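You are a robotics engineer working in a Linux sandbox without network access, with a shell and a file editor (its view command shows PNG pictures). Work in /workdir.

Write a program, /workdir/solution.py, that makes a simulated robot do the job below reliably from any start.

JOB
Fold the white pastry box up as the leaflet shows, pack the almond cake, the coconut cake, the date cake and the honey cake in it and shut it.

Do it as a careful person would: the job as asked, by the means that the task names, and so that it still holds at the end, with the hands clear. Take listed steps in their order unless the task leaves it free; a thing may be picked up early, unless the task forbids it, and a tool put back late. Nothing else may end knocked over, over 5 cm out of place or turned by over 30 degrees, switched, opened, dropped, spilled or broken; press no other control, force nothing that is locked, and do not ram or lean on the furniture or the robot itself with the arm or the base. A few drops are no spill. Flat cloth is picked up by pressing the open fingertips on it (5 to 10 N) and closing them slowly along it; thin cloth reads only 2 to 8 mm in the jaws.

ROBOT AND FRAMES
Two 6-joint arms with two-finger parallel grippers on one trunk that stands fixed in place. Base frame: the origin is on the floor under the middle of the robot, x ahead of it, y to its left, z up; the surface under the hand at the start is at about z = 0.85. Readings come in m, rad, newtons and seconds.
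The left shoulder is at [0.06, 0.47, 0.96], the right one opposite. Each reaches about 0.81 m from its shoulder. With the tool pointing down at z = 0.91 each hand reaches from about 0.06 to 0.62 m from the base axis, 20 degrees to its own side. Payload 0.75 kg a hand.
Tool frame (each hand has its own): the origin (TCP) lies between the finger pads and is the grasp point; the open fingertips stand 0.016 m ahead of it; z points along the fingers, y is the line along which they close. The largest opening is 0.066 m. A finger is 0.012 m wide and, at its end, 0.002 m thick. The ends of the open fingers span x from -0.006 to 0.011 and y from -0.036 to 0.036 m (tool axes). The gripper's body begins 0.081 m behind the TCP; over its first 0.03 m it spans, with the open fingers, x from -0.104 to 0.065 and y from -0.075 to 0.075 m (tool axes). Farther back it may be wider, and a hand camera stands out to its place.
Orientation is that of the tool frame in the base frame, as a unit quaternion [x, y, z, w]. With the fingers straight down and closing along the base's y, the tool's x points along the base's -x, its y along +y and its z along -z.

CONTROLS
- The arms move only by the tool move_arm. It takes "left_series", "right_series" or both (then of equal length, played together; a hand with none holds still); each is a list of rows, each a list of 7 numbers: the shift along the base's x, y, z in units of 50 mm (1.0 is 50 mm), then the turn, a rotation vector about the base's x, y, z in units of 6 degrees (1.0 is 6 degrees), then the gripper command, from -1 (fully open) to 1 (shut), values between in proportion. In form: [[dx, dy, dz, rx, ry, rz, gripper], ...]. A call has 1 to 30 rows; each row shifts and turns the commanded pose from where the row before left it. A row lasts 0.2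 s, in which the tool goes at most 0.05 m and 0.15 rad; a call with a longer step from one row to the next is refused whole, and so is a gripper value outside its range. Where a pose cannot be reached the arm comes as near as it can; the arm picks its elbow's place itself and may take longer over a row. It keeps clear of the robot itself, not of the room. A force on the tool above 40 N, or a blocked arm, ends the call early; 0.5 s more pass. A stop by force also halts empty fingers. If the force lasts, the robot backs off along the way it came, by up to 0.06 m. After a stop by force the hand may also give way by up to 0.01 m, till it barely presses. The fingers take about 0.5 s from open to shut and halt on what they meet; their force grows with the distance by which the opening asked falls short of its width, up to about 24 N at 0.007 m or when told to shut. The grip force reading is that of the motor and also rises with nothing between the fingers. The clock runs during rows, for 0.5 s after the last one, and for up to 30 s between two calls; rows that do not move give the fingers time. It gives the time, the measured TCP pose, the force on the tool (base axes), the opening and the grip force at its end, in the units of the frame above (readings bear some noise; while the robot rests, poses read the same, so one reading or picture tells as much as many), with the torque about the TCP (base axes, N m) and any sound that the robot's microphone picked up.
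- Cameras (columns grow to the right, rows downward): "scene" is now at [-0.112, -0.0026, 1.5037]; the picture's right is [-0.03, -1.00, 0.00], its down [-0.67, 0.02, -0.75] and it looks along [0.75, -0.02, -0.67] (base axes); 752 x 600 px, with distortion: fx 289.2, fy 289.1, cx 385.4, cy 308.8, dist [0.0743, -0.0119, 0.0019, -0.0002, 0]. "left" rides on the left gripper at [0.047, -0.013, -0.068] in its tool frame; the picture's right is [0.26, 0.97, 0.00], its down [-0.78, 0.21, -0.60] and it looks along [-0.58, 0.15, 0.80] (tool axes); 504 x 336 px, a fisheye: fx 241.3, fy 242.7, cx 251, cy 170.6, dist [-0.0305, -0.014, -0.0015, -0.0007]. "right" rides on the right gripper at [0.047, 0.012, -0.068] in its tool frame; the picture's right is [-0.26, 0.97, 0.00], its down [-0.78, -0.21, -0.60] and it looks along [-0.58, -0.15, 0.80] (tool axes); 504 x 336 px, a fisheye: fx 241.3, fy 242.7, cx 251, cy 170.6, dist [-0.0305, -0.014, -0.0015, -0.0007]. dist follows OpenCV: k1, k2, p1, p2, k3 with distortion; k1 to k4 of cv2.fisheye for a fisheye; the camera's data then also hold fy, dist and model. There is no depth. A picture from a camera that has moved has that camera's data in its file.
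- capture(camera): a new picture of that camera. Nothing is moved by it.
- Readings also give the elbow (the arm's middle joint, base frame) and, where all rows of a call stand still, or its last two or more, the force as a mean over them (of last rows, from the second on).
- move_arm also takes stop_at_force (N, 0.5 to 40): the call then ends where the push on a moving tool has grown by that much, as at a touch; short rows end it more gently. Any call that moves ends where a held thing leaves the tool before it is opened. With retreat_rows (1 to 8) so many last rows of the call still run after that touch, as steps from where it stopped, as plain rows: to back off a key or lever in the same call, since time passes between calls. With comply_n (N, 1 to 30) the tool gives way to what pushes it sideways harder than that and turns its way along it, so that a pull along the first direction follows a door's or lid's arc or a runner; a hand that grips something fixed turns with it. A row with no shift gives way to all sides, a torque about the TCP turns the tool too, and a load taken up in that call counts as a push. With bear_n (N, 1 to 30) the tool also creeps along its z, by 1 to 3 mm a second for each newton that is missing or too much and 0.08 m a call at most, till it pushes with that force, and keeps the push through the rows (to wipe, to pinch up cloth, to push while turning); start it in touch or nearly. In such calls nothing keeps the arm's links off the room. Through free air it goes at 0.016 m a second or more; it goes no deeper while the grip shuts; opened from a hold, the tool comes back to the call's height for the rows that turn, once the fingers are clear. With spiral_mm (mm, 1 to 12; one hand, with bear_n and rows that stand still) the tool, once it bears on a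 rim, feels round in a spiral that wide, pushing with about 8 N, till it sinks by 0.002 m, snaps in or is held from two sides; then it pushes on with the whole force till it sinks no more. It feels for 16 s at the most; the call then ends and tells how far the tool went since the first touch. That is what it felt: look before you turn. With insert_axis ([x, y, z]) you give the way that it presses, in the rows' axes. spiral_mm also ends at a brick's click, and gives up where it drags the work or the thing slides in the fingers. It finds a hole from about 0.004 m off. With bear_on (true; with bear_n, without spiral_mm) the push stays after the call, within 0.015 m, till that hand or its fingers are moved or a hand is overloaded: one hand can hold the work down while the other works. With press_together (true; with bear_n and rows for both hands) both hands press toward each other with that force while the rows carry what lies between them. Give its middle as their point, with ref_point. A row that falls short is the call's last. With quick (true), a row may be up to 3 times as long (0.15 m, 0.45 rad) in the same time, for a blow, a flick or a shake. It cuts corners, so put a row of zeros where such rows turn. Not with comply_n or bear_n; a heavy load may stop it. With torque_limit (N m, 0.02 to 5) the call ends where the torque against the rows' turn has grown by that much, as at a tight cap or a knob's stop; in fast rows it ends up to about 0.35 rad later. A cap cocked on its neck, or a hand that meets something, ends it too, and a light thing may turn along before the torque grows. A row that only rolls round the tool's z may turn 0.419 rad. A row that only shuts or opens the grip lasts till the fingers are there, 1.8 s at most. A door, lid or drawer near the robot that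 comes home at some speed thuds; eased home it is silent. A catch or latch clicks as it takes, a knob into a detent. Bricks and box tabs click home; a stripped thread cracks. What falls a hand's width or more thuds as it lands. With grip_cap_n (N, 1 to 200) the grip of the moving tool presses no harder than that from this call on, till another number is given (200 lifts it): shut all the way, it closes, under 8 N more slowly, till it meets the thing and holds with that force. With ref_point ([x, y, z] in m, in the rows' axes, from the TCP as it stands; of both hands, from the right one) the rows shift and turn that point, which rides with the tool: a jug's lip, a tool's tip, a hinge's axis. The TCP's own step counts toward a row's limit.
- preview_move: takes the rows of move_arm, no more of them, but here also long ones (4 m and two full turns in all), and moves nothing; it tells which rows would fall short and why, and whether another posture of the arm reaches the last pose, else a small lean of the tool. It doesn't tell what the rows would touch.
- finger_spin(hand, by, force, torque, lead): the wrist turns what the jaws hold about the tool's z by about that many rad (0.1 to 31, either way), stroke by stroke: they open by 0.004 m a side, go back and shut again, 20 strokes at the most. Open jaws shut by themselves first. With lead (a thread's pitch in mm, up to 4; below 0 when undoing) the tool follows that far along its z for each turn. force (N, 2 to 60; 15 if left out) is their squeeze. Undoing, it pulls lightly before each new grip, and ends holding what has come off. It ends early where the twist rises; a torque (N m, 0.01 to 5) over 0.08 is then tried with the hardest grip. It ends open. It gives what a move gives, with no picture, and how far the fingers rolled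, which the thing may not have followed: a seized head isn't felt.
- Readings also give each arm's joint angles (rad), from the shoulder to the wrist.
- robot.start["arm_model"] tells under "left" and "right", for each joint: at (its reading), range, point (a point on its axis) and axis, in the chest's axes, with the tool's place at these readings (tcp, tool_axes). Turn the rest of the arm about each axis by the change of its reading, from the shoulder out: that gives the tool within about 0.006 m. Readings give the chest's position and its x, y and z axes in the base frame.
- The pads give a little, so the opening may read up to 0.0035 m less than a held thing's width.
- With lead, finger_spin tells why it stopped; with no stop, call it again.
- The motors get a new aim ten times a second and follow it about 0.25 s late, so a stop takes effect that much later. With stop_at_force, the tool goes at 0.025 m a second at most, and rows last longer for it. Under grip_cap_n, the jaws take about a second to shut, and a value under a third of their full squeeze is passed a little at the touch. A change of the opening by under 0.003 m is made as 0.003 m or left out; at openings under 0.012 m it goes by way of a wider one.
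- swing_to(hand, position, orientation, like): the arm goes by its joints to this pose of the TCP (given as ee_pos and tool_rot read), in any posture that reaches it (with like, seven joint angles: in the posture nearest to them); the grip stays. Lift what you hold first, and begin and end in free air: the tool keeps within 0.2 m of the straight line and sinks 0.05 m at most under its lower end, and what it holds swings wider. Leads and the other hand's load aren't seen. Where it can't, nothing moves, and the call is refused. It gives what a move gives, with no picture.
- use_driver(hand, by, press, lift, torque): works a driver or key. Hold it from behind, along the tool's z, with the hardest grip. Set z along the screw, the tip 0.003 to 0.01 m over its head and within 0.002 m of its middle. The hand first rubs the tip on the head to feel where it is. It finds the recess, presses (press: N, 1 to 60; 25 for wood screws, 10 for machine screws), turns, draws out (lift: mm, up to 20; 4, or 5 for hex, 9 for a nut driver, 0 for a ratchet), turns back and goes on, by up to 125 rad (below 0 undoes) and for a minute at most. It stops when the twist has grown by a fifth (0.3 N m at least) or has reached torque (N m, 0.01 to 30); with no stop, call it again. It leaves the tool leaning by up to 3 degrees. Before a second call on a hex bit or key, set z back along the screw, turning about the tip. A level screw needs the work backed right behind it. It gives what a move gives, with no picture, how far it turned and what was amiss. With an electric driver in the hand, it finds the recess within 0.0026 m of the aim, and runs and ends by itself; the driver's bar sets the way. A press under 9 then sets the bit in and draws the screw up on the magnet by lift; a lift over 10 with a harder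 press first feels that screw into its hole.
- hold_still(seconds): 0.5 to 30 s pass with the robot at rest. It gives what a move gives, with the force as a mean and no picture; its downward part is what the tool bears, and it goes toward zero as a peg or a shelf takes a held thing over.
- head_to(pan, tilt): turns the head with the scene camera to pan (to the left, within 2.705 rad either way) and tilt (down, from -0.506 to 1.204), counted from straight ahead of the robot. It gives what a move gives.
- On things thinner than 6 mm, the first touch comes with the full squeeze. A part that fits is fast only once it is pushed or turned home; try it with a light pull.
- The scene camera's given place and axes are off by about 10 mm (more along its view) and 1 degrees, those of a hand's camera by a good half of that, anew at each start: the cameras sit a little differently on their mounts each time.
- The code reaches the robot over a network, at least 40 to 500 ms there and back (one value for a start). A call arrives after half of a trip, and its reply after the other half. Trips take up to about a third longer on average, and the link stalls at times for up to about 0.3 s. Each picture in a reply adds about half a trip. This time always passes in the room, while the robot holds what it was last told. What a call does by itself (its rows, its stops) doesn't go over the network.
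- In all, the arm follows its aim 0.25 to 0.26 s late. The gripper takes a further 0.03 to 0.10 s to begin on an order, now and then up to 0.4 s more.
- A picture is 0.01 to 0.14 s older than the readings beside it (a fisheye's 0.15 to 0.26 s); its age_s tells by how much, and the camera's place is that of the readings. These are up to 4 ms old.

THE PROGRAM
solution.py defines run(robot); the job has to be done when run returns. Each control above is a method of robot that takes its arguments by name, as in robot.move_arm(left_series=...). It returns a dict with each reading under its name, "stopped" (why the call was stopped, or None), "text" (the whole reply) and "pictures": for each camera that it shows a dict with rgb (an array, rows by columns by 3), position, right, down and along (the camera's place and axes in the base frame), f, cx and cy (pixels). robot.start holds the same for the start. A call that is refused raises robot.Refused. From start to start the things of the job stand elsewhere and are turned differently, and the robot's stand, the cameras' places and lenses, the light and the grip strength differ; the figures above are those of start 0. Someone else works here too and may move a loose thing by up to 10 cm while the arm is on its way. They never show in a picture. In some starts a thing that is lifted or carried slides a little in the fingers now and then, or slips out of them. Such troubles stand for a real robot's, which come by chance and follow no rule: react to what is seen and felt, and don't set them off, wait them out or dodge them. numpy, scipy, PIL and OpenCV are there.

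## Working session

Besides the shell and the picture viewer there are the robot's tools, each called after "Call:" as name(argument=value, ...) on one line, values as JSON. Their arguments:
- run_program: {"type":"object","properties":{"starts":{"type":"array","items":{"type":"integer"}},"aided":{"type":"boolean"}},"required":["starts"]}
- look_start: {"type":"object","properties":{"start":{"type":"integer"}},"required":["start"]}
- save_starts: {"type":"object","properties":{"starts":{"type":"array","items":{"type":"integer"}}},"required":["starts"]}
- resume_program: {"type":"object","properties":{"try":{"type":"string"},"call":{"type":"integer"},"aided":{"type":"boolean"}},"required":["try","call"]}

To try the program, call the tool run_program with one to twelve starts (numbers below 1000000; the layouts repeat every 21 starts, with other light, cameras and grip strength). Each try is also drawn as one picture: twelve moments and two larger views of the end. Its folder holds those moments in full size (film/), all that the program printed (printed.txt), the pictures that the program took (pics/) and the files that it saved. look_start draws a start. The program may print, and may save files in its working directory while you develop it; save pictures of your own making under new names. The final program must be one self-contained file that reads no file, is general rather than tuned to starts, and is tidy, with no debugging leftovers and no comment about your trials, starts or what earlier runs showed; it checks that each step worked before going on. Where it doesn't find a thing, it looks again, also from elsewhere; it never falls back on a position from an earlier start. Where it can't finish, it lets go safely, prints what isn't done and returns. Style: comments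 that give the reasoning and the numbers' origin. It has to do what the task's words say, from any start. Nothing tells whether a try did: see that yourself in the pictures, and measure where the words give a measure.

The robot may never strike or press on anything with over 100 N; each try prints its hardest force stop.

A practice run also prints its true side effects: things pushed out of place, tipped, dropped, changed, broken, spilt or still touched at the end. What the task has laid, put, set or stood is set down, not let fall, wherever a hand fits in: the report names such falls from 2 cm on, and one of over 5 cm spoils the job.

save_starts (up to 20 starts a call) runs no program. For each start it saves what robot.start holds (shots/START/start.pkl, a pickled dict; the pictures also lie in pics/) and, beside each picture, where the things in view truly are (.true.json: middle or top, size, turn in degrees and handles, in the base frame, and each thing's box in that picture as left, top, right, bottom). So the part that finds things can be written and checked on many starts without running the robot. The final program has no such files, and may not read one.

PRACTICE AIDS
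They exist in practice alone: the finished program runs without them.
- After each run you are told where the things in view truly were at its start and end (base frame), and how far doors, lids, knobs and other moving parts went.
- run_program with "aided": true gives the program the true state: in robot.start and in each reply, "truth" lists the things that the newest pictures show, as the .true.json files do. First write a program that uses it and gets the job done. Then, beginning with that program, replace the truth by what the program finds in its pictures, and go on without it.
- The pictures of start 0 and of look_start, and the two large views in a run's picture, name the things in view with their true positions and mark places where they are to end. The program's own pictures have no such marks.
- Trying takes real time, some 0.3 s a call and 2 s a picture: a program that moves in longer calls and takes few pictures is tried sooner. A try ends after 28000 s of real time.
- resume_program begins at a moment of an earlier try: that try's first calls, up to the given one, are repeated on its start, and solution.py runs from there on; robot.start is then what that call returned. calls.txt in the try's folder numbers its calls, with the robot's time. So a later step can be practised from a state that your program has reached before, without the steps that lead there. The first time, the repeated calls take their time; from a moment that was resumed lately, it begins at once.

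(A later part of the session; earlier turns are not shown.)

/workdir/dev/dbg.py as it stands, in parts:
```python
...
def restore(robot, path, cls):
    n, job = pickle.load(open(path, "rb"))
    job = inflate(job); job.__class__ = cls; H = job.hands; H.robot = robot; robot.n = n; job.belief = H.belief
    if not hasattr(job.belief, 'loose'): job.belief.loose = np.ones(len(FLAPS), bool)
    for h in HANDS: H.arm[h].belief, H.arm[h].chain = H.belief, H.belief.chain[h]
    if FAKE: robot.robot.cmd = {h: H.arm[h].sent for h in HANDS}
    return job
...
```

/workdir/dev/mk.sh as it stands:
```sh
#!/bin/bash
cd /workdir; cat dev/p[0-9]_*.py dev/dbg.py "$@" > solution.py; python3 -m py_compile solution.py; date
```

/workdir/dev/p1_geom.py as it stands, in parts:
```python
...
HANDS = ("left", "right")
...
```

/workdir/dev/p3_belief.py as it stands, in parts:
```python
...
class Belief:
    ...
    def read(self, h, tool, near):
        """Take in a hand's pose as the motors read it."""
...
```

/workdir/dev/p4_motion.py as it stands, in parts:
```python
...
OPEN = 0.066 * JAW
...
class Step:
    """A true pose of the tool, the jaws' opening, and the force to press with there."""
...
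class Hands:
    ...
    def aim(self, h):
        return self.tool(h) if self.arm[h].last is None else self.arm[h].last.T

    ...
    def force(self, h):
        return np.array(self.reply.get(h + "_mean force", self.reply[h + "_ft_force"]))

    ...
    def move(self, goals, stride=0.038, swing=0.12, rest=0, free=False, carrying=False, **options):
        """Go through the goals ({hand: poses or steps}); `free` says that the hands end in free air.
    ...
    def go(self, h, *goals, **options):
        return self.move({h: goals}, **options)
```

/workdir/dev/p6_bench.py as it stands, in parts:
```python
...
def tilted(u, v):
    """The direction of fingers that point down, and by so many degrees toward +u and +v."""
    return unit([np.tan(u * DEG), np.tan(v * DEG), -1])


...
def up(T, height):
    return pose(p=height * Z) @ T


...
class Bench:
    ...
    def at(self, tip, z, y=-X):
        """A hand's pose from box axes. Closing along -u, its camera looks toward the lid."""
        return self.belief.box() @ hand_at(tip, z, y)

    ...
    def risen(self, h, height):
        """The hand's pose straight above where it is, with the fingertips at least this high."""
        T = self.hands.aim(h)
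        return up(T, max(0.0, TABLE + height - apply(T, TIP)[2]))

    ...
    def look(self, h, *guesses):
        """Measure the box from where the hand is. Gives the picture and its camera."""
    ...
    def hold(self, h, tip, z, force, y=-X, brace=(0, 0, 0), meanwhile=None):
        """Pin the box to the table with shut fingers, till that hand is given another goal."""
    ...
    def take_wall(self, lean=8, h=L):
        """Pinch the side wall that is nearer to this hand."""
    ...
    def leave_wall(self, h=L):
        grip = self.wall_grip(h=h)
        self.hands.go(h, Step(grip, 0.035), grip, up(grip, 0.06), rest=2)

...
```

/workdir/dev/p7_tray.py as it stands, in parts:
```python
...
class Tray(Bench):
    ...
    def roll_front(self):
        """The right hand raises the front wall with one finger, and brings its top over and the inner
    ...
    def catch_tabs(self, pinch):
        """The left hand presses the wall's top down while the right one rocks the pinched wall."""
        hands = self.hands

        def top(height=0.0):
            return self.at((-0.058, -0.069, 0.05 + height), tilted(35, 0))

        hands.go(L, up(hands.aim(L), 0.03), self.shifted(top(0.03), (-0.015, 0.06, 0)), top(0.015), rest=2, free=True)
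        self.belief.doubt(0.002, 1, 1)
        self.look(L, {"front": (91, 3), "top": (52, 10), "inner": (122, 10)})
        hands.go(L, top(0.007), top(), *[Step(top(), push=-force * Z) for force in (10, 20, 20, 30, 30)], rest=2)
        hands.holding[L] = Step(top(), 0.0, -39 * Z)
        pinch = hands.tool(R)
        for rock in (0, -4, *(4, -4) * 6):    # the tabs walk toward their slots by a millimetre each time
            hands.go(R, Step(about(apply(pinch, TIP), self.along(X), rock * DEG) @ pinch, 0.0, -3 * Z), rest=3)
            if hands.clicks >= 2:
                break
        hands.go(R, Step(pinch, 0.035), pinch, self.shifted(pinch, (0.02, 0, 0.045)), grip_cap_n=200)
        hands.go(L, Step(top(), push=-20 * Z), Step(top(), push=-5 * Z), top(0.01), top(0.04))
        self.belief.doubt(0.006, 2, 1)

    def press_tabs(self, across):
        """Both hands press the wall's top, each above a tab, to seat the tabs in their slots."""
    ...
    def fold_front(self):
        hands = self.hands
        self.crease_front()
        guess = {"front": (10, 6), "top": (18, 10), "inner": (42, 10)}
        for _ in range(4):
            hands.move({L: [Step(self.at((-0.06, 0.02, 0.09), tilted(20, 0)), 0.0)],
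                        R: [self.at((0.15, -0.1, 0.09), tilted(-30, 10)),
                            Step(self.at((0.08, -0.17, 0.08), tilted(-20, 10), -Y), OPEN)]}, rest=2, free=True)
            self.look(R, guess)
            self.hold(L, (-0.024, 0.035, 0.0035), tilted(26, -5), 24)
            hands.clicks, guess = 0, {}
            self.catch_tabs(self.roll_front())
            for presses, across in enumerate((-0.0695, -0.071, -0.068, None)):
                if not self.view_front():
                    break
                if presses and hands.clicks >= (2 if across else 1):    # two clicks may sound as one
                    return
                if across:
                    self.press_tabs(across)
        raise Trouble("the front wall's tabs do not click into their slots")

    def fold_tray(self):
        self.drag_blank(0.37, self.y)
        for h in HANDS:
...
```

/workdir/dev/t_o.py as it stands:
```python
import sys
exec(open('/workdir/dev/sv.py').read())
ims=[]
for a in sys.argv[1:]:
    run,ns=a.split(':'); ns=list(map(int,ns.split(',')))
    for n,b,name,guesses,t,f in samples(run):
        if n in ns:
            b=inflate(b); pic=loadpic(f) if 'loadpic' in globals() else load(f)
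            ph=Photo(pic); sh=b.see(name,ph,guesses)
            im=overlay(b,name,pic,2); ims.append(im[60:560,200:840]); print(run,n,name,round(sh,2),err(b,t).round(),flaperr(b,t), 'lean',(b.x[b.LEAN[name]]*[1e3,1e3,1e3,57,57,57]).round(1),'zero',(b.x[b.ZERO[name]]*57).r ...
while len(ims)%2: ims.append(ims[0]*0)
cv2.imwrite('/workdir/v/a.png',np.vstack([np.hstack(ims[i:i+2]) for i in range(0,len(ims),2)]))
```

```bash
cd /workdir; cut -c1-130 $(ls -d runs/* | tail -1)/out.txt | sed -n 3,36p
```

```text
[122 304s] take_wall:1190 L -86,-17,77 off 0,-2,-4 F 6,5,0 op 35.3 R 151,-28,91 off 1,2,1 F 3,-4,-1 op 0.0 |   
  (123) see left 0.77 0.1s err -4,-8,-1 to 37/40 lfe 94/90 lbe 89/92 rfe 93/90
[124 308s] take_wall:1194 L -87,-17,26 off 0,-2,0 F 0,1,4 op 2.0 | box=362,34,-92 cak=381,-260,853 ls=91  
[125 310s] leave_wall:1203 L -85,-17,83 off 1,-2,-3 F 1,0,-3 op 35.0 |   
[126 315s] fold_front:1488 L -60,21,92 off 0,1,2 F -4,-5,0 op 0.0 R 79,-171,80 off -1,-1,0 F 5,-1,-1 op 68.3 |   
  (127) see right 0.76 0.1s err -4,-8,0 lfe 94/90 lbe 89/92 rfe 93/90
[128 318s] hold:1142 L -26,34,4 off -2,-1,0 F 1,2,21 op 0.0 |   
[129 323s] roll_front:1425 R 35,-62,62 off 0,-3,0 F 5,-6,1 op 68.3 L -26,35,4 off -2,0,0 F 0,0,20 op 0.0 | fr=90  
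[130 325s] roll_front:1430 R 34,-63,29 off -1,-4,-1 F 3,-4,2 op 44.5 | box=364,33,-91 fr=79 in=79 lfe=91 rfe=91 to=41  
[131 328s] roll_front:1432 R 34,-70,17 off -1,0,-2 F -3,1,2 op 15.4 | fr=90 in=116 to=55  STOP in row 8 (right hand): the held thi
[132 330s] roll_front:1432 R 37,-67,17 off 2,3,-1 F 7,-9,-2 op 16.1 L -26,37,4 off -2,2,0 F 4,6,16 op 0.0 | box=366,32,-90 in=115 
[133 332s] roll_front:1436 R 36,-69,16 off 1,1,1 F -5,4,0 op 8.9 | box=366,32,-89 fr=91 in=121 to=59  
[134 335s] catch_tabs:1446 L -58,-70,65 off 0,-1,0 F 4,4,-1 op 0.0 | box=364,33,-90 in=120  
  (135) see left 0.57 2.3s err -7,-7,-1 to 50/60 lbe 89/92 rfe 93/90
[136 341s] catch_tabs:1449 L -58,-69,52 off 0,0,2 F 1,2,22 op 0.0 | box=364,32,-90 in=119 to=60  
[137 343s] catch_tabs:1453 R 34,-74,16 off 0,-1,0 F -6,3,0 op 8.9 L -58,-70,51 off 0,-1,1 F 1,1,25 op 0.0 | box=363,32,-90 fr=90 i
[138 345s] catch_tabs:1453 R 34,-77,16 off 0,-4,0 F 5,-5,0 op 9.7 | box=361,30,-92 in=112 to=68  
[139 347s] catch_tabs:1453 R 34,-76,16 off 0,-3,-1 F -7,3,0 op 8.9 | box=361,31,-91/t1 ba=-1 in=111 to=69  
[140 349s] catch_tabs:1453 R 34,-77,16 off 0,-4,-1 F 5,-5,0 op 9.9 | box=361,30,-92 ba=0 in=110 to=70  
[141 351s] catch_tabs:1453 R 34,-76,16 off 0,-3,-1 F -6,3,0 op 8.9 | box=361,31,-91 ba=-1  
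[142 353s] catch_tabs:1453 R 34,-77,16 off 0,-4,0 F 4,-5,0 op 9.7 | box=361,31,-92 ba=0 in=109 to=71  
[143 355s] catch_tabs:1453 R 34,-76,16 off 0,-4,-1 F -8,3,0 op 8.9 | box=361,31,-91 ba=-1  
[144 357s] catch_tabs:1453 R 34,-77,16 off 0,-5,0 F 4,-5,0 op 9.7 | box=361,30,-92 ba=0  
[145 359s] catch_tabs:1453 R 34,-76,16 off 0,-4,-1 F -7,3,0 op 8.9 | box=361,31,-92 ba=-1  
[146 361s] catch_tabs:1453 R 34,-77,16 off 0,-5,0 F 5,-6,0 op 9.9 | box=361,30,-92 ba=0  
[147 363s] catch_tabs:1453 R 34,-76,16 off 0,-4,-1 F -7,3,0 op 8.9 | box=361,31,-92  
[148 366s] catch_tabs:1453 R 34,-77,16 off 0,-4,0 F 5,-6,0 op 9.9 | box=361,30,-92 to=72  
[149 368s] catch_tabs:1453 R 34,-77,16 off 0,-4,-1 F -7,3,0 op 8.9 | box=361,31,-92 to=71  
[150 370s] catch_tabs:1453 R 34,-77,16 off 0,-4,0 F 5,-6,0 op 9.9 | in=108 to=72  
[151 372s] catch_tabs:1456 R 55,-70,62 off 1,3,0 F -5,4,-1 op 34.8 | in=106 to=73  
[152 374s] catch_tabs:1457 L -57,-69,92 off 1,0,2 F 0,1,-4 op 0.0 | box=361,30,-92 fr=52 in=76 to=40  
[153 378s] view_front:1474 L -78,-72,89 off 2,3,4 F 1,2,-2 op 0.0 R 81,-73,87 off 1,2,2 F -5,4,0 op 0.0 |   
  (154) see left 0.73 0.3s err -7,-7,0 in 71/76 lfe 94/89 lbe 89/92 rfe 93/90
  (155) see right 0.71 0.1s err -8,-7,0 to 34/40 in 80/76 lfe 94/89 lbe 89/92 rfe 93/90
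```

```bash
cd /workdir; python3 - <<'E'
p='dev/p7_tray.py'; s=open(p).read()
s=s.replace('''            if hands.clicks >= 2:
                break
        hands.go(R, Step(pinch, 0.035)''','''            if hands.clicks >= 2:
                break
            if hands.force(L)[2] < 31:    # the arm stops at 40 N
                hands.holding[L].push -= 2.5 * Z
        hands.go(R, Step(pinch, 0.035)''')
s=s.replace('''                if across:
                    self.press_tabs(across)
        raise''','''                if across:
                    self.press_tabs(across)
            for h in HANDS:    # a side that leans in by 2 degrees is in the way of the wall's top
                self.take_wall(h=h)
                self.leave_wall(h)
        raise''')
open(p,'w').write(s)
E
cat > dev/w5.py <<'E'
def work(robot):
    job = restore(robot, "/workdir/runs/055_start76/at_90_roll_front.pkl", Job); self = job; hands = job.hands
    job.catch_tabs(job.roll_front())
E
dev/mk.sh dev/w5.py
```

```text
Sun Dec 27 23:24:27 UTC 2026
```

Call:
resume_program(try="055_start76", call=90, aided=true)

```text
start 76: the program ran to its end; ended at 279 s after 23 calls; force stops 0; side effects: none; picture: runs/059_start76/film.png
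truly, at the start (base frame, m): white pastry box middle [0.351, 0.066, 0.851], turned -109.0 degrees; almond cake middle [0.397, -0.317, 0.864], turned 16.0 degrees; white pastry box inside top [0.353, 0.066, 0.853], turned -109.0 degrees; coconut cake middle [0.438, -0.244, 0.864], turned -74.0 degrees; date cake middle [0.324, -0.276, 0.863], turned -74.0 degrees; honey cake middle [0.364, -0.203, 0.863], turned 16.0 degrees; white pastry box right side middle [0.315, -0.037, 0.851], turned to 0.0 degrees (shut 90.0, open 0.0); white pastry box front wall middle [0.257, 0.099, 0.851], turned to -0.0 degrees (shut 90.0, open 0.0); white pastry box right front ear middle [0.219, -0.003, 0.851], turned to -0.0 degrees (shut 90.0, open 0.0); white pastry box wall top middle [0.233, 0.107, 0.851], turned to -0.0 degrees (shut 90.0, open 0.0); white pastry box inner wall middle [0.209, 0.116, 0.851], turned to -0.0 degrees (shut 90.0, open 0.0); white pastry box right back ear middle [0.408, -0.069, 0.851], turned to 0.0 degrees (shut 90.0, open 0.0); white pastry box back wall middle [0.445, 0.034, 0.851], turned to -0.0 degrees (shut 90.0, open 0.0); white pastry box left side middle [0.387, 0.169, 0.851], turned to 0.0 degrees (shut 90.0, open 0.0); white pastry box left front ear middle [0.291, 0.203, 0.851], turned to 0.0 degrees (shut 90.0, open 0.0); cake salver middle [0.381, -0.26, 0.853], turned -29.0 degrees
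truly, at the end (base frame, m): white pastry box middle [0.359, 0.033, 0.852], turned -91.0 degrees; almond cake middle [0.397, -0.317, 0.864], turned 16.0 degrees; white pastry box inside top [0.361, 0.033, 0.853], turned -91.0 degrees; coconut cake middle [0.438, -0.244, 0.864], turned -74.0 degrees; date cake middle [0.324, -0.276, 0.863], turned -74.0 degrees; honey cake middle [0.364, -0.203, 0.863], turned 16.0 degrees; white pastry box right front ear middle [0.285, -0.022, 0.873], turned to 89.4 degrees (shut 90.0, open 0.0); white pastry box inner wall middle [0.278, 0.035, 0.898], turned to 76.8 degrees (shut 90.0, open 0.0); white pastry box wall top middle [0.256, 0.036, 0.891], turned to 39.9 degrees (shut 90.0, open 0.0); white pastry box front wall middle [0.269, 0.035, 0.87], turned to 52.5 degrees (shut 90.0, open 0.0); white pastry box right side middle [0.358, -0.052, 0.874], turned to 91.9 degrees (shut 90.0, open 0.0); white pastry box left side middle [0.361, 0.119, 0.874], turned to 91.9 degrees (shut 90.0, open 0.0); white pastry box right back ear middle [0.43, -0.029, 0.873], turned to 92.2 degrees (shut 90.0, open 0.0); white pastry box left back ear middle [0.433, 0.092, 0.873], turned to 92.5 degrees (shut 90.0, open 0.0); white pastry box back wall middle [0.459, 0.031, 0.852], turned to -0.0 degrees (shut 90.0, open 0.0); cake salver middle [0.381, -0.26, 0.853], turned -29.0 degrees
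truly, parts that move: white pastry box right side turns from 90 (shut) to 0 (open) degrees: 0 at the start, 0 to 92 on the way, 91.9 at the end; white pastry box front wall turns from 90 (shut) to 0 (open) degrees: -0 at the start, -0 to 90.7 on the way, 52.5 at the end; white pastry box right front ear turns from 90 (shut) to 0 (open) degrees: -0 at the start, -0 to 92.9 on the way, 89.4 at the end; white pastry box wall top turns from 90 (shut) to 0 (open) degrees: -0 at the start, -0 to 72.3 on the way, 39.9 at the end; white pastry box inner wall turns from 90 (shut) to 0 (open) degrees: -0 at the start, -0 to 133.8 on the way, 76.8 at the end; white pastry box right back ear turns from 90 (shut) to 0 (open) degrees: 0 at the start, 0 to 92.3 on the way, 92.2 at the end; white pastry box back wall turns from 90 (shut) to 0 (open) degrees: -0 at the start, -0.9 to 0.3 on the way, -0 at the end; white pastry box left side turns from 90 (shut) to 0 (open) degrees: 0 at the start, 0 to 92 on the way, 91.9 at the end
```

```bash
cd /workdir; cut -c1-170 $(ls -d runs/* | tail -1)/out.txt | sed -n 7,30p; echo; sed -n '1,/== roll_front/p' runs/055_start81/out.txt | cut -c1-165 | sed -n '/== fold_ears_right/,$p'
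```

```text
[97 246s] catch_tabs:1449 L -58,-69,53 off 0,0,3 F -1,1,24 op 0.0 | box=362,32,-91/t1 ba=-1 in=130 to=37  
[98 248s] catch_tabs:1453 R 34,-72,18 off 0,-1,0 F -4,1,0 op 13.7 L -59,-69,53 off -1,0,3 F 2,3,28 op 0.0 | in=127 to=43  
[99 250s] catch_tabs:1453 R 34,-74,18 off 0,-4,0 F 6,-5,1 op 11.4 L -59,-68,52 off -1,1,2 F 2,5,27 op 0.0 | box=361,32,-91/t1 in=123 to=53  
[100 252s] catch_tabs:1453 R 33,-74,17 off 0,-4,-1 F -5,2,1 op 8.7 L -59,-68,52 off -1,1,2 F 2,3,30 op 0.0 | in=120 to=60  
[101 254s] catch_tabs:1453 R 33,-75,16 off -1,-5,-2 F 6,-6,1 op 9.9 L -59,-67,51 off -1,2,1 F 5,6,27 op 0.0 | box=361,33,-91 ba=0 fr=90 in=112 to=68  
[102 256s] catch_tabs:1453 R 32,-75,16 off -1,-5,-2 F -6,3,1 op 8.9 L -60,-69,51 off -2,0,1 F 2,3,32 op 0.0 | box=361,33,-91/t2 ba=-1 in=111 lbe=92 to=69  
[103 258s] catch_tabs:1453 R 33,-75,16 off -1,-5,-2 F 5,-5,0 op 9.9 | box=360,33,-91 ba=0 in=110 to=70  
[104 260s] catch_tabs:1453 R 32,-75,15 off -1,-5,-3 F -6,2,-1 op 8.9 L -60,-68,51 off -2,1,1 F 1,3,36 op 0.0 | box=360,33,-91/t1 ba=-1  
[105 263s] catch_tabs:1453 R 33,-76,15 off -1,-6,-3 F 5,-5,0 op 9.9 | box=360,33,-91 ba=0 in=109 to=71  
[106 265s] catch_tabs:1453 R 33,-75,15 off -1,-5,-3 F -7,2,0 op 8.9 | box=360,33,-91/t1 ba=-1  
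[107 267s] catch_tabs:1453 R 32,-76,15 off -1,-6,-3 F 4,-5,0 op 9.9 | box=360,33,-91 ba=0  
[108 269s] catch_tabs:1453 R 32,-75,15 off -1,-5,-3 F -7,2,0 op 8.9 | box=360,33,-91/t1 ba=-1  
[109 271s] catch_tabs:1453 R 33,-76,15 off -1,-6,-3 F 5,-5,0 op 9.9 | box=360,33,-91 ba=0  
[110 273s] catch_tabs:1453 R 32,-75,15 off -1,-5,-3 F -7,3,0 op 8.9 | box=360,33,-91/t1 ba=-1  
[111 275s] catch_tabs:1453 R 33,-76,15 off -1,-6,-3 F 4,-5,0 op 9.9 | box=359,33,-91 ba=0  
[112 277s] catch_tabs:1458 R 54,-70,61 off 0,0,-2 F -6,4,0 op 34.8 | ba=-1 cak=381,-260,853 in=106 to=72  
[113 279s] catch_tabs:1459 L -57,-70,88 off 1,-1,-2 F -1,1,-2 op 0.0 | ba=0 fr=86 in=96 to=50  

== fold_ears_right call 60
[61 124s] fold_ear:1330 R 89,-47,23 off 7,-4,-2 F 15,-8,0 op 6.5 | box=367,94,-94 rfe=172 rs=83  
[62 125s] fold_ear:1333 R 71,-79,65 off 1,1,-4 F -7,3,-1 op 55.5 | rfe=91 rs=82  
[63 130s] fold_ear:1330 R 91,53,18 off 9,10,-7 F -1,3,-5 op 6.5 | box=368,95,-93 rbe=172 rs=77  
[64 132s] fold_ear:1333 R 76,83,67 off 2,3,0 F -1,1,-3 op 55.3 | box=368,94,-93 rbe=91  
[65 134s] view_side:1249 R 129,-103,73 off 4,-3,-2 F -7,3,-1 op 39.7 |   
  (66) see right 0.56 5.1s err 4,-11,0 ls 89/86 lfe -41/-37
[67 142s] fold_ears:1352 R 88,0,40 off 1,0,4 F 13,-5,0 op 0.0 | rs=92  
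[68 144s] fold_ears:1354 R 114,4,72 off 0,4,1 F -3,1,-3 op 0.0 | rs=89  
[69 145s] view_side:1249 R 127,-96,74 off 2,4,-1 F -7,3,-1 op 40.4 |   
  (70) see right 0.58 0.1s err 4,-12,0 ls 89/86 lfe -41/-37
[71 148s] fold_tray:1507 L -109,62,94 off 1,2,4 F -2,-5,-1 op 0.0 R 104,36,95 off 4,6,5 F 6,-5,-1 op 0.0 | box=366,95,-93  
  (72) see left 0.79 0.2s err 5,-12,0 ls 89/86 lfe -41/-37
== fold_ears_left call 72
[73 149s] hold_floor:1256 R 103,37,96 off 2,6,6 F -1,2,2 op 0.0 |   
[74 151s] hold:1142 R 22,31,2 off -1,-4,-2 F -7,5,14 op 0.0 |   
[75 156s] fold_ear:1330 L -90,48,17 off -8,5,-8 F 3,11,-1 op 2.0 R 24,29,2 off 1,-6,-2 F 0,0,22 op 0.0 | box=363,92,-92/t1 lbe=5 lfe=-42 ls=80  
[76 158s] fold_ear:1333 L -75,80,67 off 3,0,-4 F 0,1,-4 op 55.1 | box=363,92,-92 ls=86  
[77 160s] view_side:1249 L -124,-99,75 off 1,1,0 F 2,4,-1 op 40.5 | lfe=-38  
  (78) see left 0.61 0.7s err 6,-11,0 ls 89/86 lfe -41/-38 lbe 10/5
[79 166s] fold_ear:1330 L -90,46,16 off -8,3,-9 F 2,10,0 op 2.2 | lbe=6 lfe=-39 ls=81  
[80 167s] fold_ear:1333 L -80,80,67 off -1,0,-4 F 1,0,-2 op 55.1 | ls=84  
[81 170s] view_side:1249 L -125,-100,69 off 0,0,-6 F 2,4,0 op 40.5 | lfe=-38  
  (82) see left 0.66 0.7s err 5,-12,0 ls 88/84 lfe -41/-38 lbe 10/6
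[83 175s] fold_ear:1330 L -90,50,20 off -8,7,-5 F 3,11,0 op 5.3 | box=362,92,-92 lbe=172 ls=82  
[84 177s] fold_ear:1333 L -81,80,70 off 0,0,-2 F 1,0,-2 op 55.3 | box=362,92,-91 lbe=92  
[85 182s] fold_ear:1330 L -87,-49,22 off -5,-5,-3 F -8,-10,1 op 6.9 | box=363,91,-91 lfe=172 ls=80 to=1  
[86 184s] fold_ear:1333 L -76,-80,71 off 0,0,-1 F 4,4,0 op 55.5 | lfe=92 ls=78  
[87 186s] view_side:1249 L -125,-101,73 off 0,-1,-2 F 4,3,-1 op 40.0 | lfe=91  
  (88) see left 0.65 0.2s err 5,-11,-1
[89 188s] fold_ears:1352 L -91,-2,34 off -3,-2,-2 F -13,-8,2 op 0.0 | ls=92  
[90 190s] fold_ears:1354 L -113,0,71 off 1,0,0 F 0,0,-3 op 0.0 | ls=87  
[91 192s] view_side:1249 L -124,-103,73 off 1,-3,-2 F 3,4,-1 op 40.4 |   
  (92) see left 0.64 0.1s err 5,-12,-1
== crease_front call 92
[93 195s] take_wall:1190 L -84,-15,80 off 2,0,-1 F -3,-2,0 op 35.2 R 151,-29,86 off 1,1,-4 F -5,3,-1 op 0.0 | box=361,88,-91  
  (94) see left 0.71 0.1s err 8,-9,-1 lbe 89/92
[95 197s] take_wall:1193 L -85,-15,25 off 2,0,-1 F -1,-1,2 op 1.8 | box=361,87,-91 ls=90  
[96 199s] carry_wall:1204 L -86,-15,25 off 0,0,-1 F 3,1,4 op 1.8 | box=364,109,-90  
[97 201s] place:1215 L -86,-13,88 off 0,2,2 F 1,0,-3 op 35.0 | ls=87  
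  (98) see left 0.73 0.1s err 8,-9,0 lbe 88/92
[99 203s] crease_front:1374 R 171,-41,87 off 2,0,-3 F 0,0,-3 op 0.0 |   
[100 205s] hold:1142 R 22,37,2 off -2,-3,-1 F -4,2,12 op 0.0 L -101,-132,82 off -1,-2,2 F 3,3,0 op 40.2 |   
[101 209s] crease_front:1377 L -29,-158,62 off 1,2,2 F -3,-1,0 op 40.2 R 23,36,2 off -1,-4,-1 F -8,6,16 op 0.0 | box=364,108,-90  
  (102) see left 0.57 4.7s err 2,-6,1
[103 217s] crease_front:1379 L -29,-124,59 off 1,-2,1 F 0,-3,-4 op 30.3 | fr=28 in=8 to=10  
[104 219s] crease_front:1382 L -33,-121,42 off -3,-1,-2 F -1,1,0 op 2.0 | fr=31 in=12 lfe=90 to=12  
[105 223s] crease_front:1392 L -29,-123,18 off 1,-1,6 F -5,-5,8 op 1.8 R 129,1,89 off -1,1,-1 F -6,6,0 op 0.0 | box=369,107,-88 fr=0 in=91 lfe=128 ls=91 to=40  
[106 227s] crease_front:1395 L -31,-150,73 off -1,-1,0 F -1,-1,-2 op 29.9 | box=363,112,-88 fr=8 in=48 lfe=90 ls=86 to=17  
[107 228s] crease_front:1397 L -132,-58,111 off -2,2,1 F -2,-3,-1 op 0.0 |   
[108 233s] fold_front:1483 L -62,22,93 off -2,2,3 F -3,-4,0 op 0.0 R 77,-172,84 off -3,-2,4 F 6,-1,-1 op 68.2 |   
  (109) see right 0.54 3.8s err 2,-8,-1 fr 4/8 in 42/48 lbe 88/92
[110 239s] hold:1142 L -25,35,15 off -1,0,11 F -4,-3,30 op 0.0 | box=363,111,-88  
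== roll_front call 110
```

```bash
cd /workdir; cat > dev/w5.py <<'E'
def work(robot):
    job = restore(robot, "/workdir/runs/055_start76/at_90_roll_front.pkl", Job); self = job; hands = job.hands
    hands.go(L, up(hands.aim(L), 0.02), up(hands.aim(L), 0.08))
    hands.go(R, self.risen(R, 0.1), self.at((0.15, -0.1, 0.09), tilted(-30, 10)))
    for h in HANDS:
        job.take_wall(h=h); job.leave_wall(h)
    hands.move({L: [Step(self.at((-0.06, 0.02, 0.09), tilted(20, 0)), 0.0)],
                R: [self.at((0.15, -0.1, 0.09), tilted(-30, 10)),
                    Step(self.at((0.08, -0.17, 0.08), tilted(-20, 10), -Y), OPEN)]}, rest=2, free=True)
    self.look(R)
    self.hold(L, (-0.024, 0.035, 0.0035), tilted(26, -5), 24)
    job.catch_tabs(job.roll_front())
E
dev/mk.sh dev/w5.py; sed -n '1,/== fold_ears_right/p' runs/055_start81/out.txt | cut -c1-150 | head -48; python3 dev/t_o.py 055_start81:2,3,66,109
```

```text
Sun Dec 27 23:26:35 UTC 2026
  (0) see scene 0.84 0.4s box 389,190,-122
[1 4s] survey:1062 L 12,-38,107 off 0,1,-3 F 1,6,0 op 68.2 R 222,60,118 off -2,2,-2 F -1,-1,2 op 68.2 | box=369,182,-122 alm=434,-144,864 cak=376,-130
  (2) see left 0.69 0.4s err 12,5,0
  (3) see right 0.80 0.4s err 5,-5,-1
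  salver 0.73 cake err -7,-7
[4 8s] view_table:1079 R 320,138,148 off 0,0,-2 F -6,1,1 op 68.2 |   
  salver 0.64 cake err 1,-5
salver 377,-135 edge 222 y 100
[6 11s] slide_salver:1108 R 264,168,2 off 4,-3,-2 F 1,0,14 op 0.0 |   
[7 12s] slide_salver:1109 R 303,178,3 off 0,-5,-1 F -7,0,5 op 0.0 | alm=423,-177,864 cak=365,-165,853 coc=377,-107,864 dat=353,-223,863 hon=307,-153,8
[8 14s] slide_salver:1111 R 303,174,44 off 0,-4,0 F 0,0,-3 op 0.0 |   
[9 16s] view_table:1079 R 358,149,152 off 2,-1,2 F 0,0,-3 op 68.2 |   
  salver 0.62 cake err -1,-4
[11 18s] drag_blank:1174 L -20,-11,32 off -4,0,0 F 0,1,2 op 0.0 R 318,155,89 off -1,1,-1 F 1,0,2 op 68.2 |   
[12 20s] drag_blank:1175 L -14,-2,15 off -65,-30,-73 F 1,3,2 op 0.0 | box=374,172,-122  STOP in row 6 (left hand): the force on the tool passed its li
  (14) see left 0.72 6.5s err 9,-11,-1
[15 30s] drag_blank:1174 L -109,-15,33 off -6,0,1 F 2,-4,0 op 0.0 R 101,13,38 off -3,-2,5 F 8,1,-1 op 0.0 | box=375,174,-122  
[16 34s] drag_blank:1175 L -15,-52,87 off 3,-3,-1 F 1,0,-2 op 0.0 R 137,97,83 off 2,2,-5 F -1,0,-3 op 0.0 | box=358,103,-88 lbe=1 rbe=1  
  (17) see left 0.81 0.2s err 6,-11,-1
[18 36s] fold_tray:1502 R 154,-27,86 off 4,3,-4 F -6,5,-1 op 0.0 |   
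== raise_side_left call 18
[19 38s] view_side:1249 L -123,-104,76 off 2,-4,1 F 3,3,-1 op 40.4 |   
  (20) see left 0.71 0.1s err 4,-12,-1
[21 39s] hold_floor:1256 R 155,-28,86 off 6,1,-4 F 3,-1,-2 op 0.0 |   
[22 42s] hold:1142 R 29,-3,0 off 6,-3,-3 F -3,2,18 op 0.0 | box=357,103,-88 rs=1  
[23 44s] flick:1264 L -118,1,15 off -6,1,10 F -19,-9,18 op 42.4 R 29,-2,1 off 6,-2,-3 F 1,-1,4 op 0.0 | box=358,103,-88  STOP in row 9 (left hand): th
[24 46s] flick:1269 L -112,1,20 off -9,1,-7 F -19,1,-5 op 43.5 R 30,-3,0 off 7,-3,-4 F 9,-1,26 op 0.0 | box=357,101,-88 ls=7  
[25 47s] raise_side:1292 L -121,-1,29 off -3,-1,-2 F 1,3,-2 op 40.4 | ls=0  
[26 49s] flick:1264 L -121,-1,14 off -9,-1,10 F -1,-2,2 op 40.5 |   STOP in row 7 (left hand): the force on the tool passed its limit at 40 
[27 51s] flick:1269 L -106,10,34 off -24,10,-7 F -18,2,2 op 42.6 R 34,-1,0 off 11,-1,-4 F 13,-1,28 op 0.0 | box=362,95,-91 ls=20  
[28 57s] raise_side:1298 L -38,-5,22 off 2,-5,6 F -10,-7,27 op 27.1 | box=362,96,-91 ls=3  
[29 59s] raise_side:1301 L -83,3,83 off 1,3,1 F 1,2,-2 op 39.5 |   
[30 61s] view_side:1249 L -124,-98,78 off 1,2,3 F 3,3,0 op 39.5 |   
  (31) see left 0.71 0.8s err 5,-11,-1
[32 64s] flick:1264 L -120,-1,16 off -7,-1,10 F 1,2,1 op 39.5 | box=362,97,-91  STOP in row 10 (left hand): the force on the tool passed its limit at 
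[33 66s] flick:1269 L -113,-1,22 off -9,-1,-6 F -29,-4,-2 op 44.1 R 28,-2,0 off 11,1,-4 F 14,-1,30 op 0.0 | ls=10  
[34 67s] raise_side:1292 L -119,-3,29 off 0,-3,-1 F 3,4,-2 op 40.2 | box=362,96,-91 ls=4  
[35 69s] flick:1264 L -114,-1,14 off -2,-1,10 F -26,-9,20 op 42.8 | box=362,97,-91  
[36 72s] flick:1269 L -102,6,37 off -20,6,-4 F -10,2,-4 op 41.7 | box=365,94,-93 ls=34  
[37 75s] raise_side:1298 L -56,3,34 off -15,3,18 F -3,-2,6 op 28.2 | lbe=-24 lfe=-25 ls=144  STOP in row 11 (left hand): the force on the tool passed 
[38 76s] raise_side:1301 L -82,1,83 off 2,1,1 F 1,1,-3 op 40.4 R 31,0,0 off 13,3,-4 F 7,2,25 op 0.0 | lbe=-9 lfe=-9 ls=77  
[39 78s] view_side:1249 L -125,-100,74 off 0,0,-1 F 3,3,-1 op 40.4 | ls=76  
  (40) see left 0.67 0.9s err 5,-12,-1
[41 81s] raise_side:1295 L -76,-4,47 off 5,-4,3 F -4,-5,-1 op 40.7 | ls=86  
[42 85s] raise_side:1298 L -50,-1,32 off -9,-1,17 F -5,-3,5 op 28.2 | box=365,93,-94 lbe=-75 lfe=-75 ls=159  STOP in row 13 (left hand): the force on 
[43 86s] raise_side:1301 L -82,1,80 off 3,1,-1 F 0,0,-3 op 40.5 R 27,-2,0 off 13,4,-4 F 14,0,25 op 0.0 | box=365,94,-94 lbe=-37 lfe=-37 ls=87  
[44 88s] view_side:1249 L -125,-100,74 off 0,0,-1 F 3,4,-1 op 40.5 | ls=86  
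  (45) see left 0.67 0.8s err 6,-13,-1
055_start81 2 left 0.69 [12.  5. -0.]  lean [-0.1  0.  -0.1  0.   0.1  0. ] zero [-1.7 -0.8 -1.2  1.1  1.1 -1. ]
055_start81 3 right 0.8 [ 5. -5. -1.]  lean [-0.1  0.2 -0.   0.2  0.1  0.1] zero [-1.   0.9 -0.7 -1.7  2.9  3. ]
055_start81 66 right 0.56 [  4. -11.  -0.]  lean [-0.1  0.   0.   0.1  0.   0.1] zero [-1.4  0.3 -0.3 -1.7  3.5  3.1]
055_start81 109 right 0.54 [ 2. -8. -1.] in 42/48 lean [-0.1  0.1  0.   0.2 -0.1  0.1] zero [-0.8  0.4 -0.3 -1.8  3.3  3.5]
```

Call:
resume_program(try="055_start76", call=90, aided=true)

```text
start 76: the program ran to its end; ended at 292 s after 27 calls; force stops 0; side effects: none; picture: runs/060_start76/film.png
truly, at the start (base frame, m): white pastry box middle [0.351, 0.066, 0.851], turned -109.0 degrees; almond cake middle [0.397, -0.317, 0.864], turned 16.0 degrees; white pastry box inside top [0.353, 0.066, 0.853], turned -109.0 degrees; coconut cake middle [0.438, -0.244, 0.864], turned -74.0 degrees; date cake middle [0.324, -0.276, 0.863], turned -74.0 degrees; honey cake middle [0.364, -0.203, 0.863], turned 16.0 degrees; white pastry box right side middle [0.315, -0.037, 0.851], turned to 0.0 degrees (shut 90.0, open 0.0); white pastry box front wall middle [0.257, 0.099, 0.851], turned to -0.0 degrees (shut 90.0, open 0.0); white pastry box right front ear middle [0.219, -0.003, 0.851], turned to -0.0 degrees (shut 90.0, open 0.0); white pastry box wall top middle [0.233, 0.107, 0.851], turned to -0.0 degrees (shut 90.0, open 0.0); white pastry box inner wall middle [0.209, 0.116, 0.851], turned to -0.0 degrees (shut 90.0, open 0.0); white pastry box right back ear middle [0.408, -0.069, 0.851], turned to 0.0 degrees (shut 90.0, open 0.0); white pastry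 box back wall middle [0.445, 0.034, 0.851], turned to -0.0 degrees (shut 90.0, open 0.0); white pastry box left side middle [0.387, 0.169, 0.851], turned to 0.0 degrees (shut 90.0, open 0.0); white pastry box left front ear middle [0.291, 0.203, 0.851], turned to 0.0 degrees (shut 90.0, open 0.0); cake salver middle [0.381, -0.26, 0.853], turned -29.0 degrees
truly, at the end (base frame, m): white pastry box middle [0.355, 0.038, 0.852], turned -90.0 degrees; almond cake middle [0.397, -0.317, 0.864], turned 16.0 degrees; white pastry box inside top [0.357, 0.038, 0.853], turned -90.0 degrees; coconut cake middle [0.438, -0.244, 0.864], turned -74.0 degrees; date cake middle [0.324, -0.276, 0.863], turned -74.0 degrees; honey cake middle [0.364, -0.203, 0.863], turned 16.0 degrees; white pastry box right front ear middle [0.281, -0.019, 0.874], turned to 89.6 degrees (shut 90.0, open 0.0); white pastry box wall top middle [0.281, 0.038, 0.896], turned to 91.6 degrees (shut 90.0, open 0.0); white pastry box inner wall middle [0.285, 0.038, 0.874], turned to 87.5 degrees (shut 90.0, open 0.0); white pastry box front wall middle [0.278, 0.038, 0.874], turned to 89.4 degrees (shut 90.0, open 0.0); white pastry box right side middle [0.354, -0.048, 0.874], turned to 90.8 degrees (shut 90.0, open 0.0); white pastry box left side middle [0.356, 0.124, 0.874], turned to 90.7 degrees (shut 90.0, open 0.0); white pastry box right back ear middle [0.427, -0.023, 0.874], turned to 92.2 degrees (shut 90.0, open 0.0); white pastry box left back ear middle [0.428, 0.098, 0.874], turned to 92.5 degrees (shut 90.0, open 0.0); white pastry box back wall middle [0.454, 0.037, 0.852], turned to -0.1 degrees (shut 90.0, open 0.0); cake salver middle [0.381, -0.26, 0.853], turned -29.0 degrees
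truly, parts that move: white pastry box right side turns from 90 (shut) to 0 (open) degrees: 0 at the start, 0 to 91.8 on the way, 90.8 at the end; white pastry box front wall turns from 90 (shut) to 0 (open) degrees: -0 at the start, -0 to 90.7 on the way, 89.4 at the end; white pastry box right front ear turns from 90 (shut) to 0 (open) degrees: -0 at the start, -0 to 92.9 on the way, 89.6 at the end; white pastry box wall top turns from 90 (shut) to 0 (open) degrees: -0 at the start, -0 to 91.6 on the way, 91.6 at the end; white pastry box inner wall turns from 90 (shut) to 0 (open) degrees: -0 at the start, -0 to 133.5 on the way, 87.5 at the end; white pastry box right back ear turns from 90 (shut) to 0 (open) degrees: 0 at the start, 0 to 92.3 on the way, 92.2 at the end; white pastry box back wall turns from 90 (shut) to 0 (open) degrees: -0 at the start, -1.4 to 0.3 on the way, -0.1 at the end; white pastry box left side turns from 90 (shut) to 0 (open) degrees: 0 at the start, 0 to 92 on the way, 90.7 at the end
```

```bash
cd /workdir; cut -c1-140 $(ls -d runs/* | tail -1)/out.txt | sed -n 3,34p
```

```text
[93 235s] take_wall:1190 L -86,-16,78 off 1,-1,-3 F 5,5,-1 op 35.3 R 150,-28,91 off 0,2,1 F 4,-4,-1 op 0.0 |   
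  (94) see left 0.79 0.0s err -4,-6,-1 fr 8/12 to 19/1 in 42/60 lbe 89/93
[95 239s] take_wall:1194 L -87,-17,27 off 0,-2,1 F 0,0,4 op 2.0 | box=361,36,-92 cak=381,-260,853 ls=90  
[96 241s] leave_wall:1203 L -85,-16,85 off 1,-1,-1 F 1,0,-3 op 35.0 |   
[97 244s] take_wall:1190 R 85,-17,83 off -1,-2,2 F 5,-3,-1 op 35.3 L -151,-31,88 off -1,-1,-2 F 3,4,0 op 0.0 |   
  (98) see right 0.79 0.0s err -2,-5,0 fr 8/12 to 19/1 in 42/60 lbe 89/93
[99 248s] take_wall:1194 R 86,-16,25 off 0,-1,-1 F 1,0,3 op 2.0 | rs=91  
[100 250s] leave_wall:1203 R 86,-17,83 off 0,-2,-3 F -1,0,-3 op 35.0 | rs=90  
[101 255s] ? L -59,19,92 off 1,-1,2 F -5,-4,-1 op 0.0 R 79,-172,80 off -1,-2,0 F 5,-1,-1 op 68.1 |   
  (102) see right 0.70 0.1s err -3,-6,0 fr 8/12 to 19/1 in 42/60 lbe 89/93
[103 258s] hold:1142 L -27,35,4 off -3,0,0 F 0,0,17 op 0.0 |   
[104 263s] roll_front:1425 R 34,-60,63 off -1,-1,1 F 5,-6,0 op 68.3 L -27,35,4 off -3,0,0 F 0,1,23 op 0.0 | fr=91  
[105 265s] roll_front:1430 R 35,-58,31 off 0,1,0 F 3,-4,3 op 44.5 | box=362,36,-91 in=101 to=7  
[106 268s] roll_front:1432 R 35,-66,19 off 0,3,0 F 6,-8,2 op 18.4 | in=134 lfe=90 rfe=90 to=28  
[107 271s] roll_front:1436 R 35,-67,18 off 0,4,2 F -4,3,2 op 17.4 | in=133 to=29  
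[108 274s] catch_tabs:1446 L -58,-70,64 off 0,-1,-1 F 3,4,-1 op 0.0 | box=360,37,-91 in=131 to=33  
  (109) see left 0.62 0.1s err -3,-6,0 to 51/33 in 124/131 lfe 94/90 lbe 89/93 rfe 93/90
[110 278s] catch_tabs:1449 L -59,-68,53 off -1,1,3 F -1,1,23 op 0.0 | box=359,36,-91/t1 ba=-1 in=128 to=39  
[111 280s] catch_tabs:1453 R 34,-73,17 off 0,-2,0 F -4,2,1 op 12.4 L -59,-68,53 off -1,1,3 F 1,2,26 op 0.0 | in=126 rs=91 to=47  
[112 281s] catch_tabs:1453 R 34,-76,16 off 0,-5,-1 F 7,-5,1 op 10.1 L -60,-67,52 off -2,2,2 F 3,5,27 op 0.0 | box=358,36,-92/t1 in=121 ls=91
[113 284s] catch_tabs:1453 R 34,-75,16 off -1,-4,-1 F -5,2,2 op 8.5 L -60,-68,52 off -2,1,2 F 1,2,31 op 0.0 | box=358,36,-91/t2 fr=90 in=119
[114 286s] catch_tabs:1453 R 34,-76,15 off 0,-4,-2 F 6,-5,0 op 9.9 L -60,-67,51 off -2,2,1 F 4,4,27 op 0.0 | box=357,36,-91 ba=0 in=109 to=7
[115 288s] catch_tabs:1453 R 33,-76,14 off -1,-5,-3 F -6,3,0 op 9.2 L -60,-68,50 off -2,1,0 F 2,4,30 op 0.0 | box=357,37,-91/t2 ba=-1 in=100
[116 290s] catch_tabs:1458 R 55,-70,58 off 1,2,-4 F -7,4,-2 op 35.0 | box=357,38,-91/t2 in=89 to=91  
[117 292s] catch_tabs:1459 L -58,-70,88 off 0,-1,-2 F 0,1,-2 op 0.0 | box=355,38,-90 ba=0 fr=89 in=88 to=92  
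```

View /workdir/v/a.png

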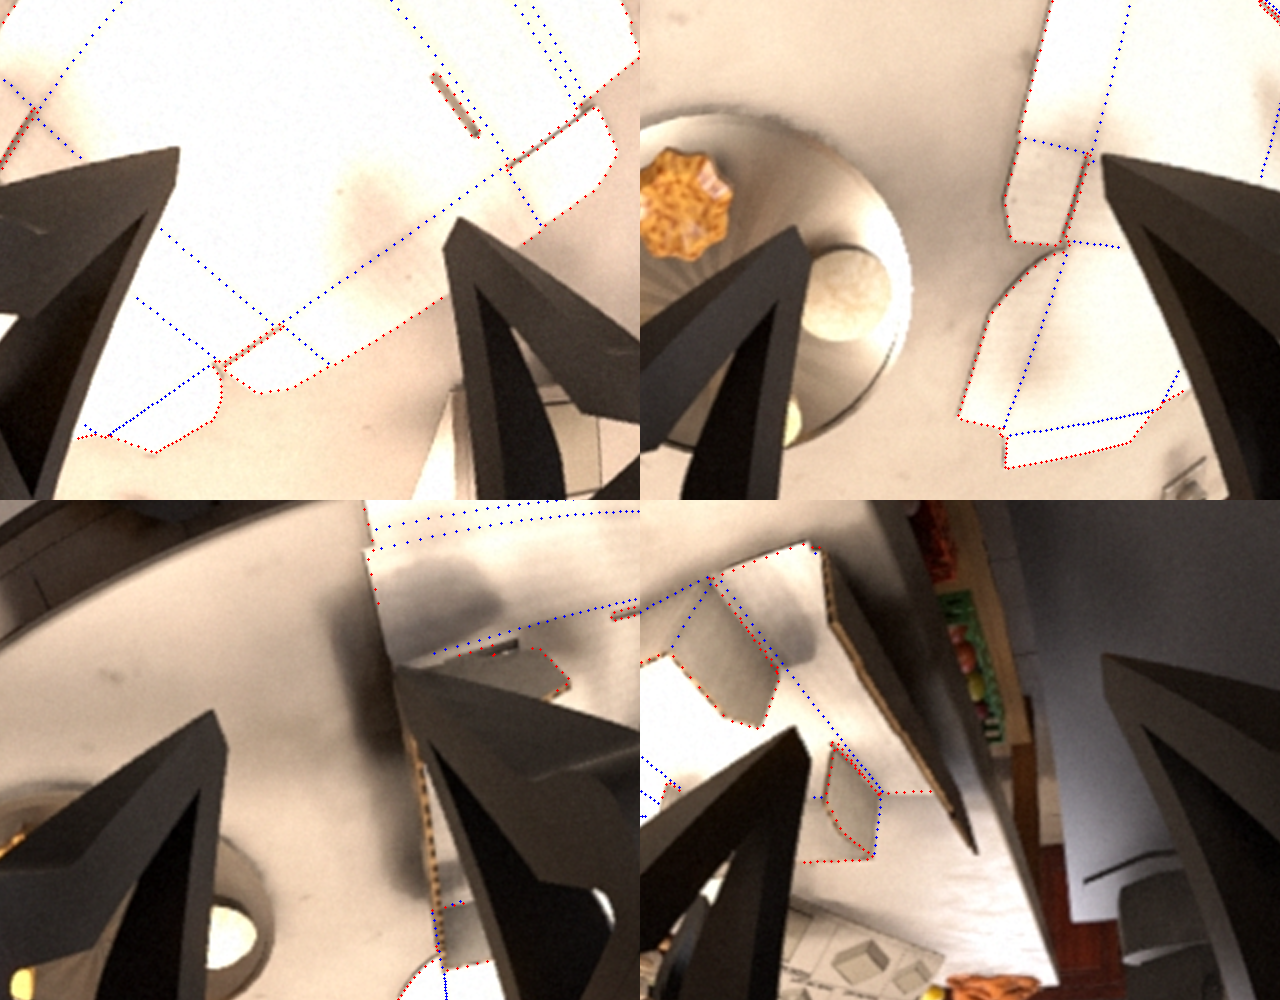

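```bash
cd /workdir; grep -n "fit_mount" -B12 -A8 dev/p6_bench.py | cut -c1-170; sed -n 1,22p dev/lib.py | cut -c1-200; grep -n "^def search" -A32 dev/p2_box.py; grep -n "^def peaks" -A14 dev/p2_box.py
```

```text
74-        x, y, yaw = belief.x[belief.BOX]
75-        yaws = yaw + np.arange(-spread, spread, 4) * DEG
76-        _, *found = find_box(photo, belief.camera("scene", photo.pic), belief.angles(), np.array([x, y]), yaws)
77-        # The head camera's own error goes into what it finds, so the doubt is left wide.
78-        belief.assume(belief.BOX, found, [0.02, 0.02, 4 * DEG])
79-        return belief.see("scene", photo) >= SEEN
80-
81-    def look(self, h, *guesses):
82-        """Measure the box from where the hand is. Gives the picture and its camera."""
83-        hands, belief, guesses = self.hands, self.belief, guesses or ({},)
84-        photo = hands.photo(h)
85-        if h not in belief.mount:
86:            belief.mount[h] = fit_mount(photo, belief.given_mount[h], hands.opening(h), belief.rng)
87-        relative, gap = inverse(belief.box()) @ hands.aim(h), hands.arm[h].gap
88-        for _ in range(2):
89-            if belief.see(h, photo, guesses) >= SEEN:
90-                return photo, belief.camera(h, photo.pic)
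91-            belief.doubt(0.012, 5, 4)
92-        # Someone may have moved it: search with the head's camera, and look again from higher up.
93-        belief.assume_angles(guesses[0])
94-        found = self.find(50)
import glob,json,pickle
for f in sorted(glob.glob('/workdir/dev/p[0-9]*_*.py')):
    exec(compile(open(f).read(),f,'exec'))
np.set_printoptions(precision=2,suppress=True,linewidth=200)
def load(path):
    p=json.load(open(path.replace('.png','.json')))
    p['rgb']=cv2.imread(path)[:,:,::-1].copy()
    return p
def draw(pic,camera,angles,scale=2,match=None):
    ph=Photo(pic); idx,px,n,J=ph.marks(camera,angles)
    im=cv2.resize(pic['rgb'][:,:,::-1],None,fx=scale,fy=scale,interpolation=cv2.INTER_CUBIC)
    for i,p in zip(idx,px): cv2.circle(im,tuple(int(round(v)) for v in (p+0.5)*scale-0.5),1,(0,0,255) if MARK_KIND[i]==CUT else (255,0,0),-1)
    return im
def sheet(ims,cols,name='/workdir/v/a.png'):
    h=max(i.shape[0] for i in ims); w=max(i.shape[1] for i in ims)
    ims=[cv2.copyMakeBorder(i,0,h-i.shape[0],0,w-i.shape[1],0) for i in ims]
    while len(ims)%cols: ims.append(ims[0]*0)
    cv2.imwrite(name,np.vstack([np.hstack(ims[i:i+cols]) for i in range(0,len(ims),cols)]))
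def true_box(things):
    t={th['name']:th for th in things}; b=t['white pastry box']
    return pose(turn(Z*b['yaw']*DEG),[b['centre'][0],b['centre'][1],TABLE])
232:def search(A, offset, merit, z, spread, sigma, reach, rng):
233-    """Cross-entropy search for the step that lays most marks on edges, from blurred to sharp."""
234-    grid = np.arange(-reach - 1, reach + 1.01, 0.5)
235-    rows = np.arange(len(A)) * len(grid)
236-    mean, root = np.zeros(len(z)), spread * np.eye(len(z))
237-    for width in np.geomspace(max(0.45 * min(sigma, 15), 1.5), 1.3, 6):
238-        table = (merit[..., None] * np.exp(-0.5 * ((grid - offset[..., None]) / width) ** 2)).max(1)
239-        table[:, [0, -1]] = 0
240-        steps = mean + rng.standard_normal((700, len(z))) @ root.T
241-        steps[0] = mean
242-        cells = np.clip(np.rint((steps @ A.T - grid[0]) * 2), 0, len(grid) - 1).astype(int)
243-        score = table.ravel()[cells + rows].sum(1) - 0.7 * ((z + steps) ** 2).sum(1)
244-        elite = steps[np.argsort(-score)[:40]]
245-        mean = elite.mean(0)
246-        root = np.linalg.cholesky(np.cov(elite.T) + 0.08 * root @ root.T)
247-    return mean
220:def peaks(profiles, s):
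221-    """Places and heights of the four highest peaks in each row, sampled at the offsets s."""
222-    inner = profiles[:, 1:-1]
223-    heights = np.where((inner > profiles[:, :-2]) & (inner >= profiles[:, 2:]), np.maximum(inner, 0), 0)
224-    heights[:, :4] = heights[:, -4:] = 0
225-    best = np.argsort(-heights, axis=1)[:, :4]
226-    rows = np.arange(len(profiles))[:, None]
227-    a, b, c = (profiles[rows, best + k] for k in range(3))
228-    places = s[best + 1] + 0.25 * (a - c) / np.minimum(a - 2 * b + c, -1e-6)
229-    return np.where(heights[rows, best] > 0, places, 0), heights[rows, best]
230-
231-
232-def search(A, offset, merit, z, spread, sigma, reach, rng):
233-    """Cross-entropy search for the step that lays most marks on edges, from blurred to sharp."""
234-    grid = np.arange(-reach - 1, reach + 1.01, 0.5)
```

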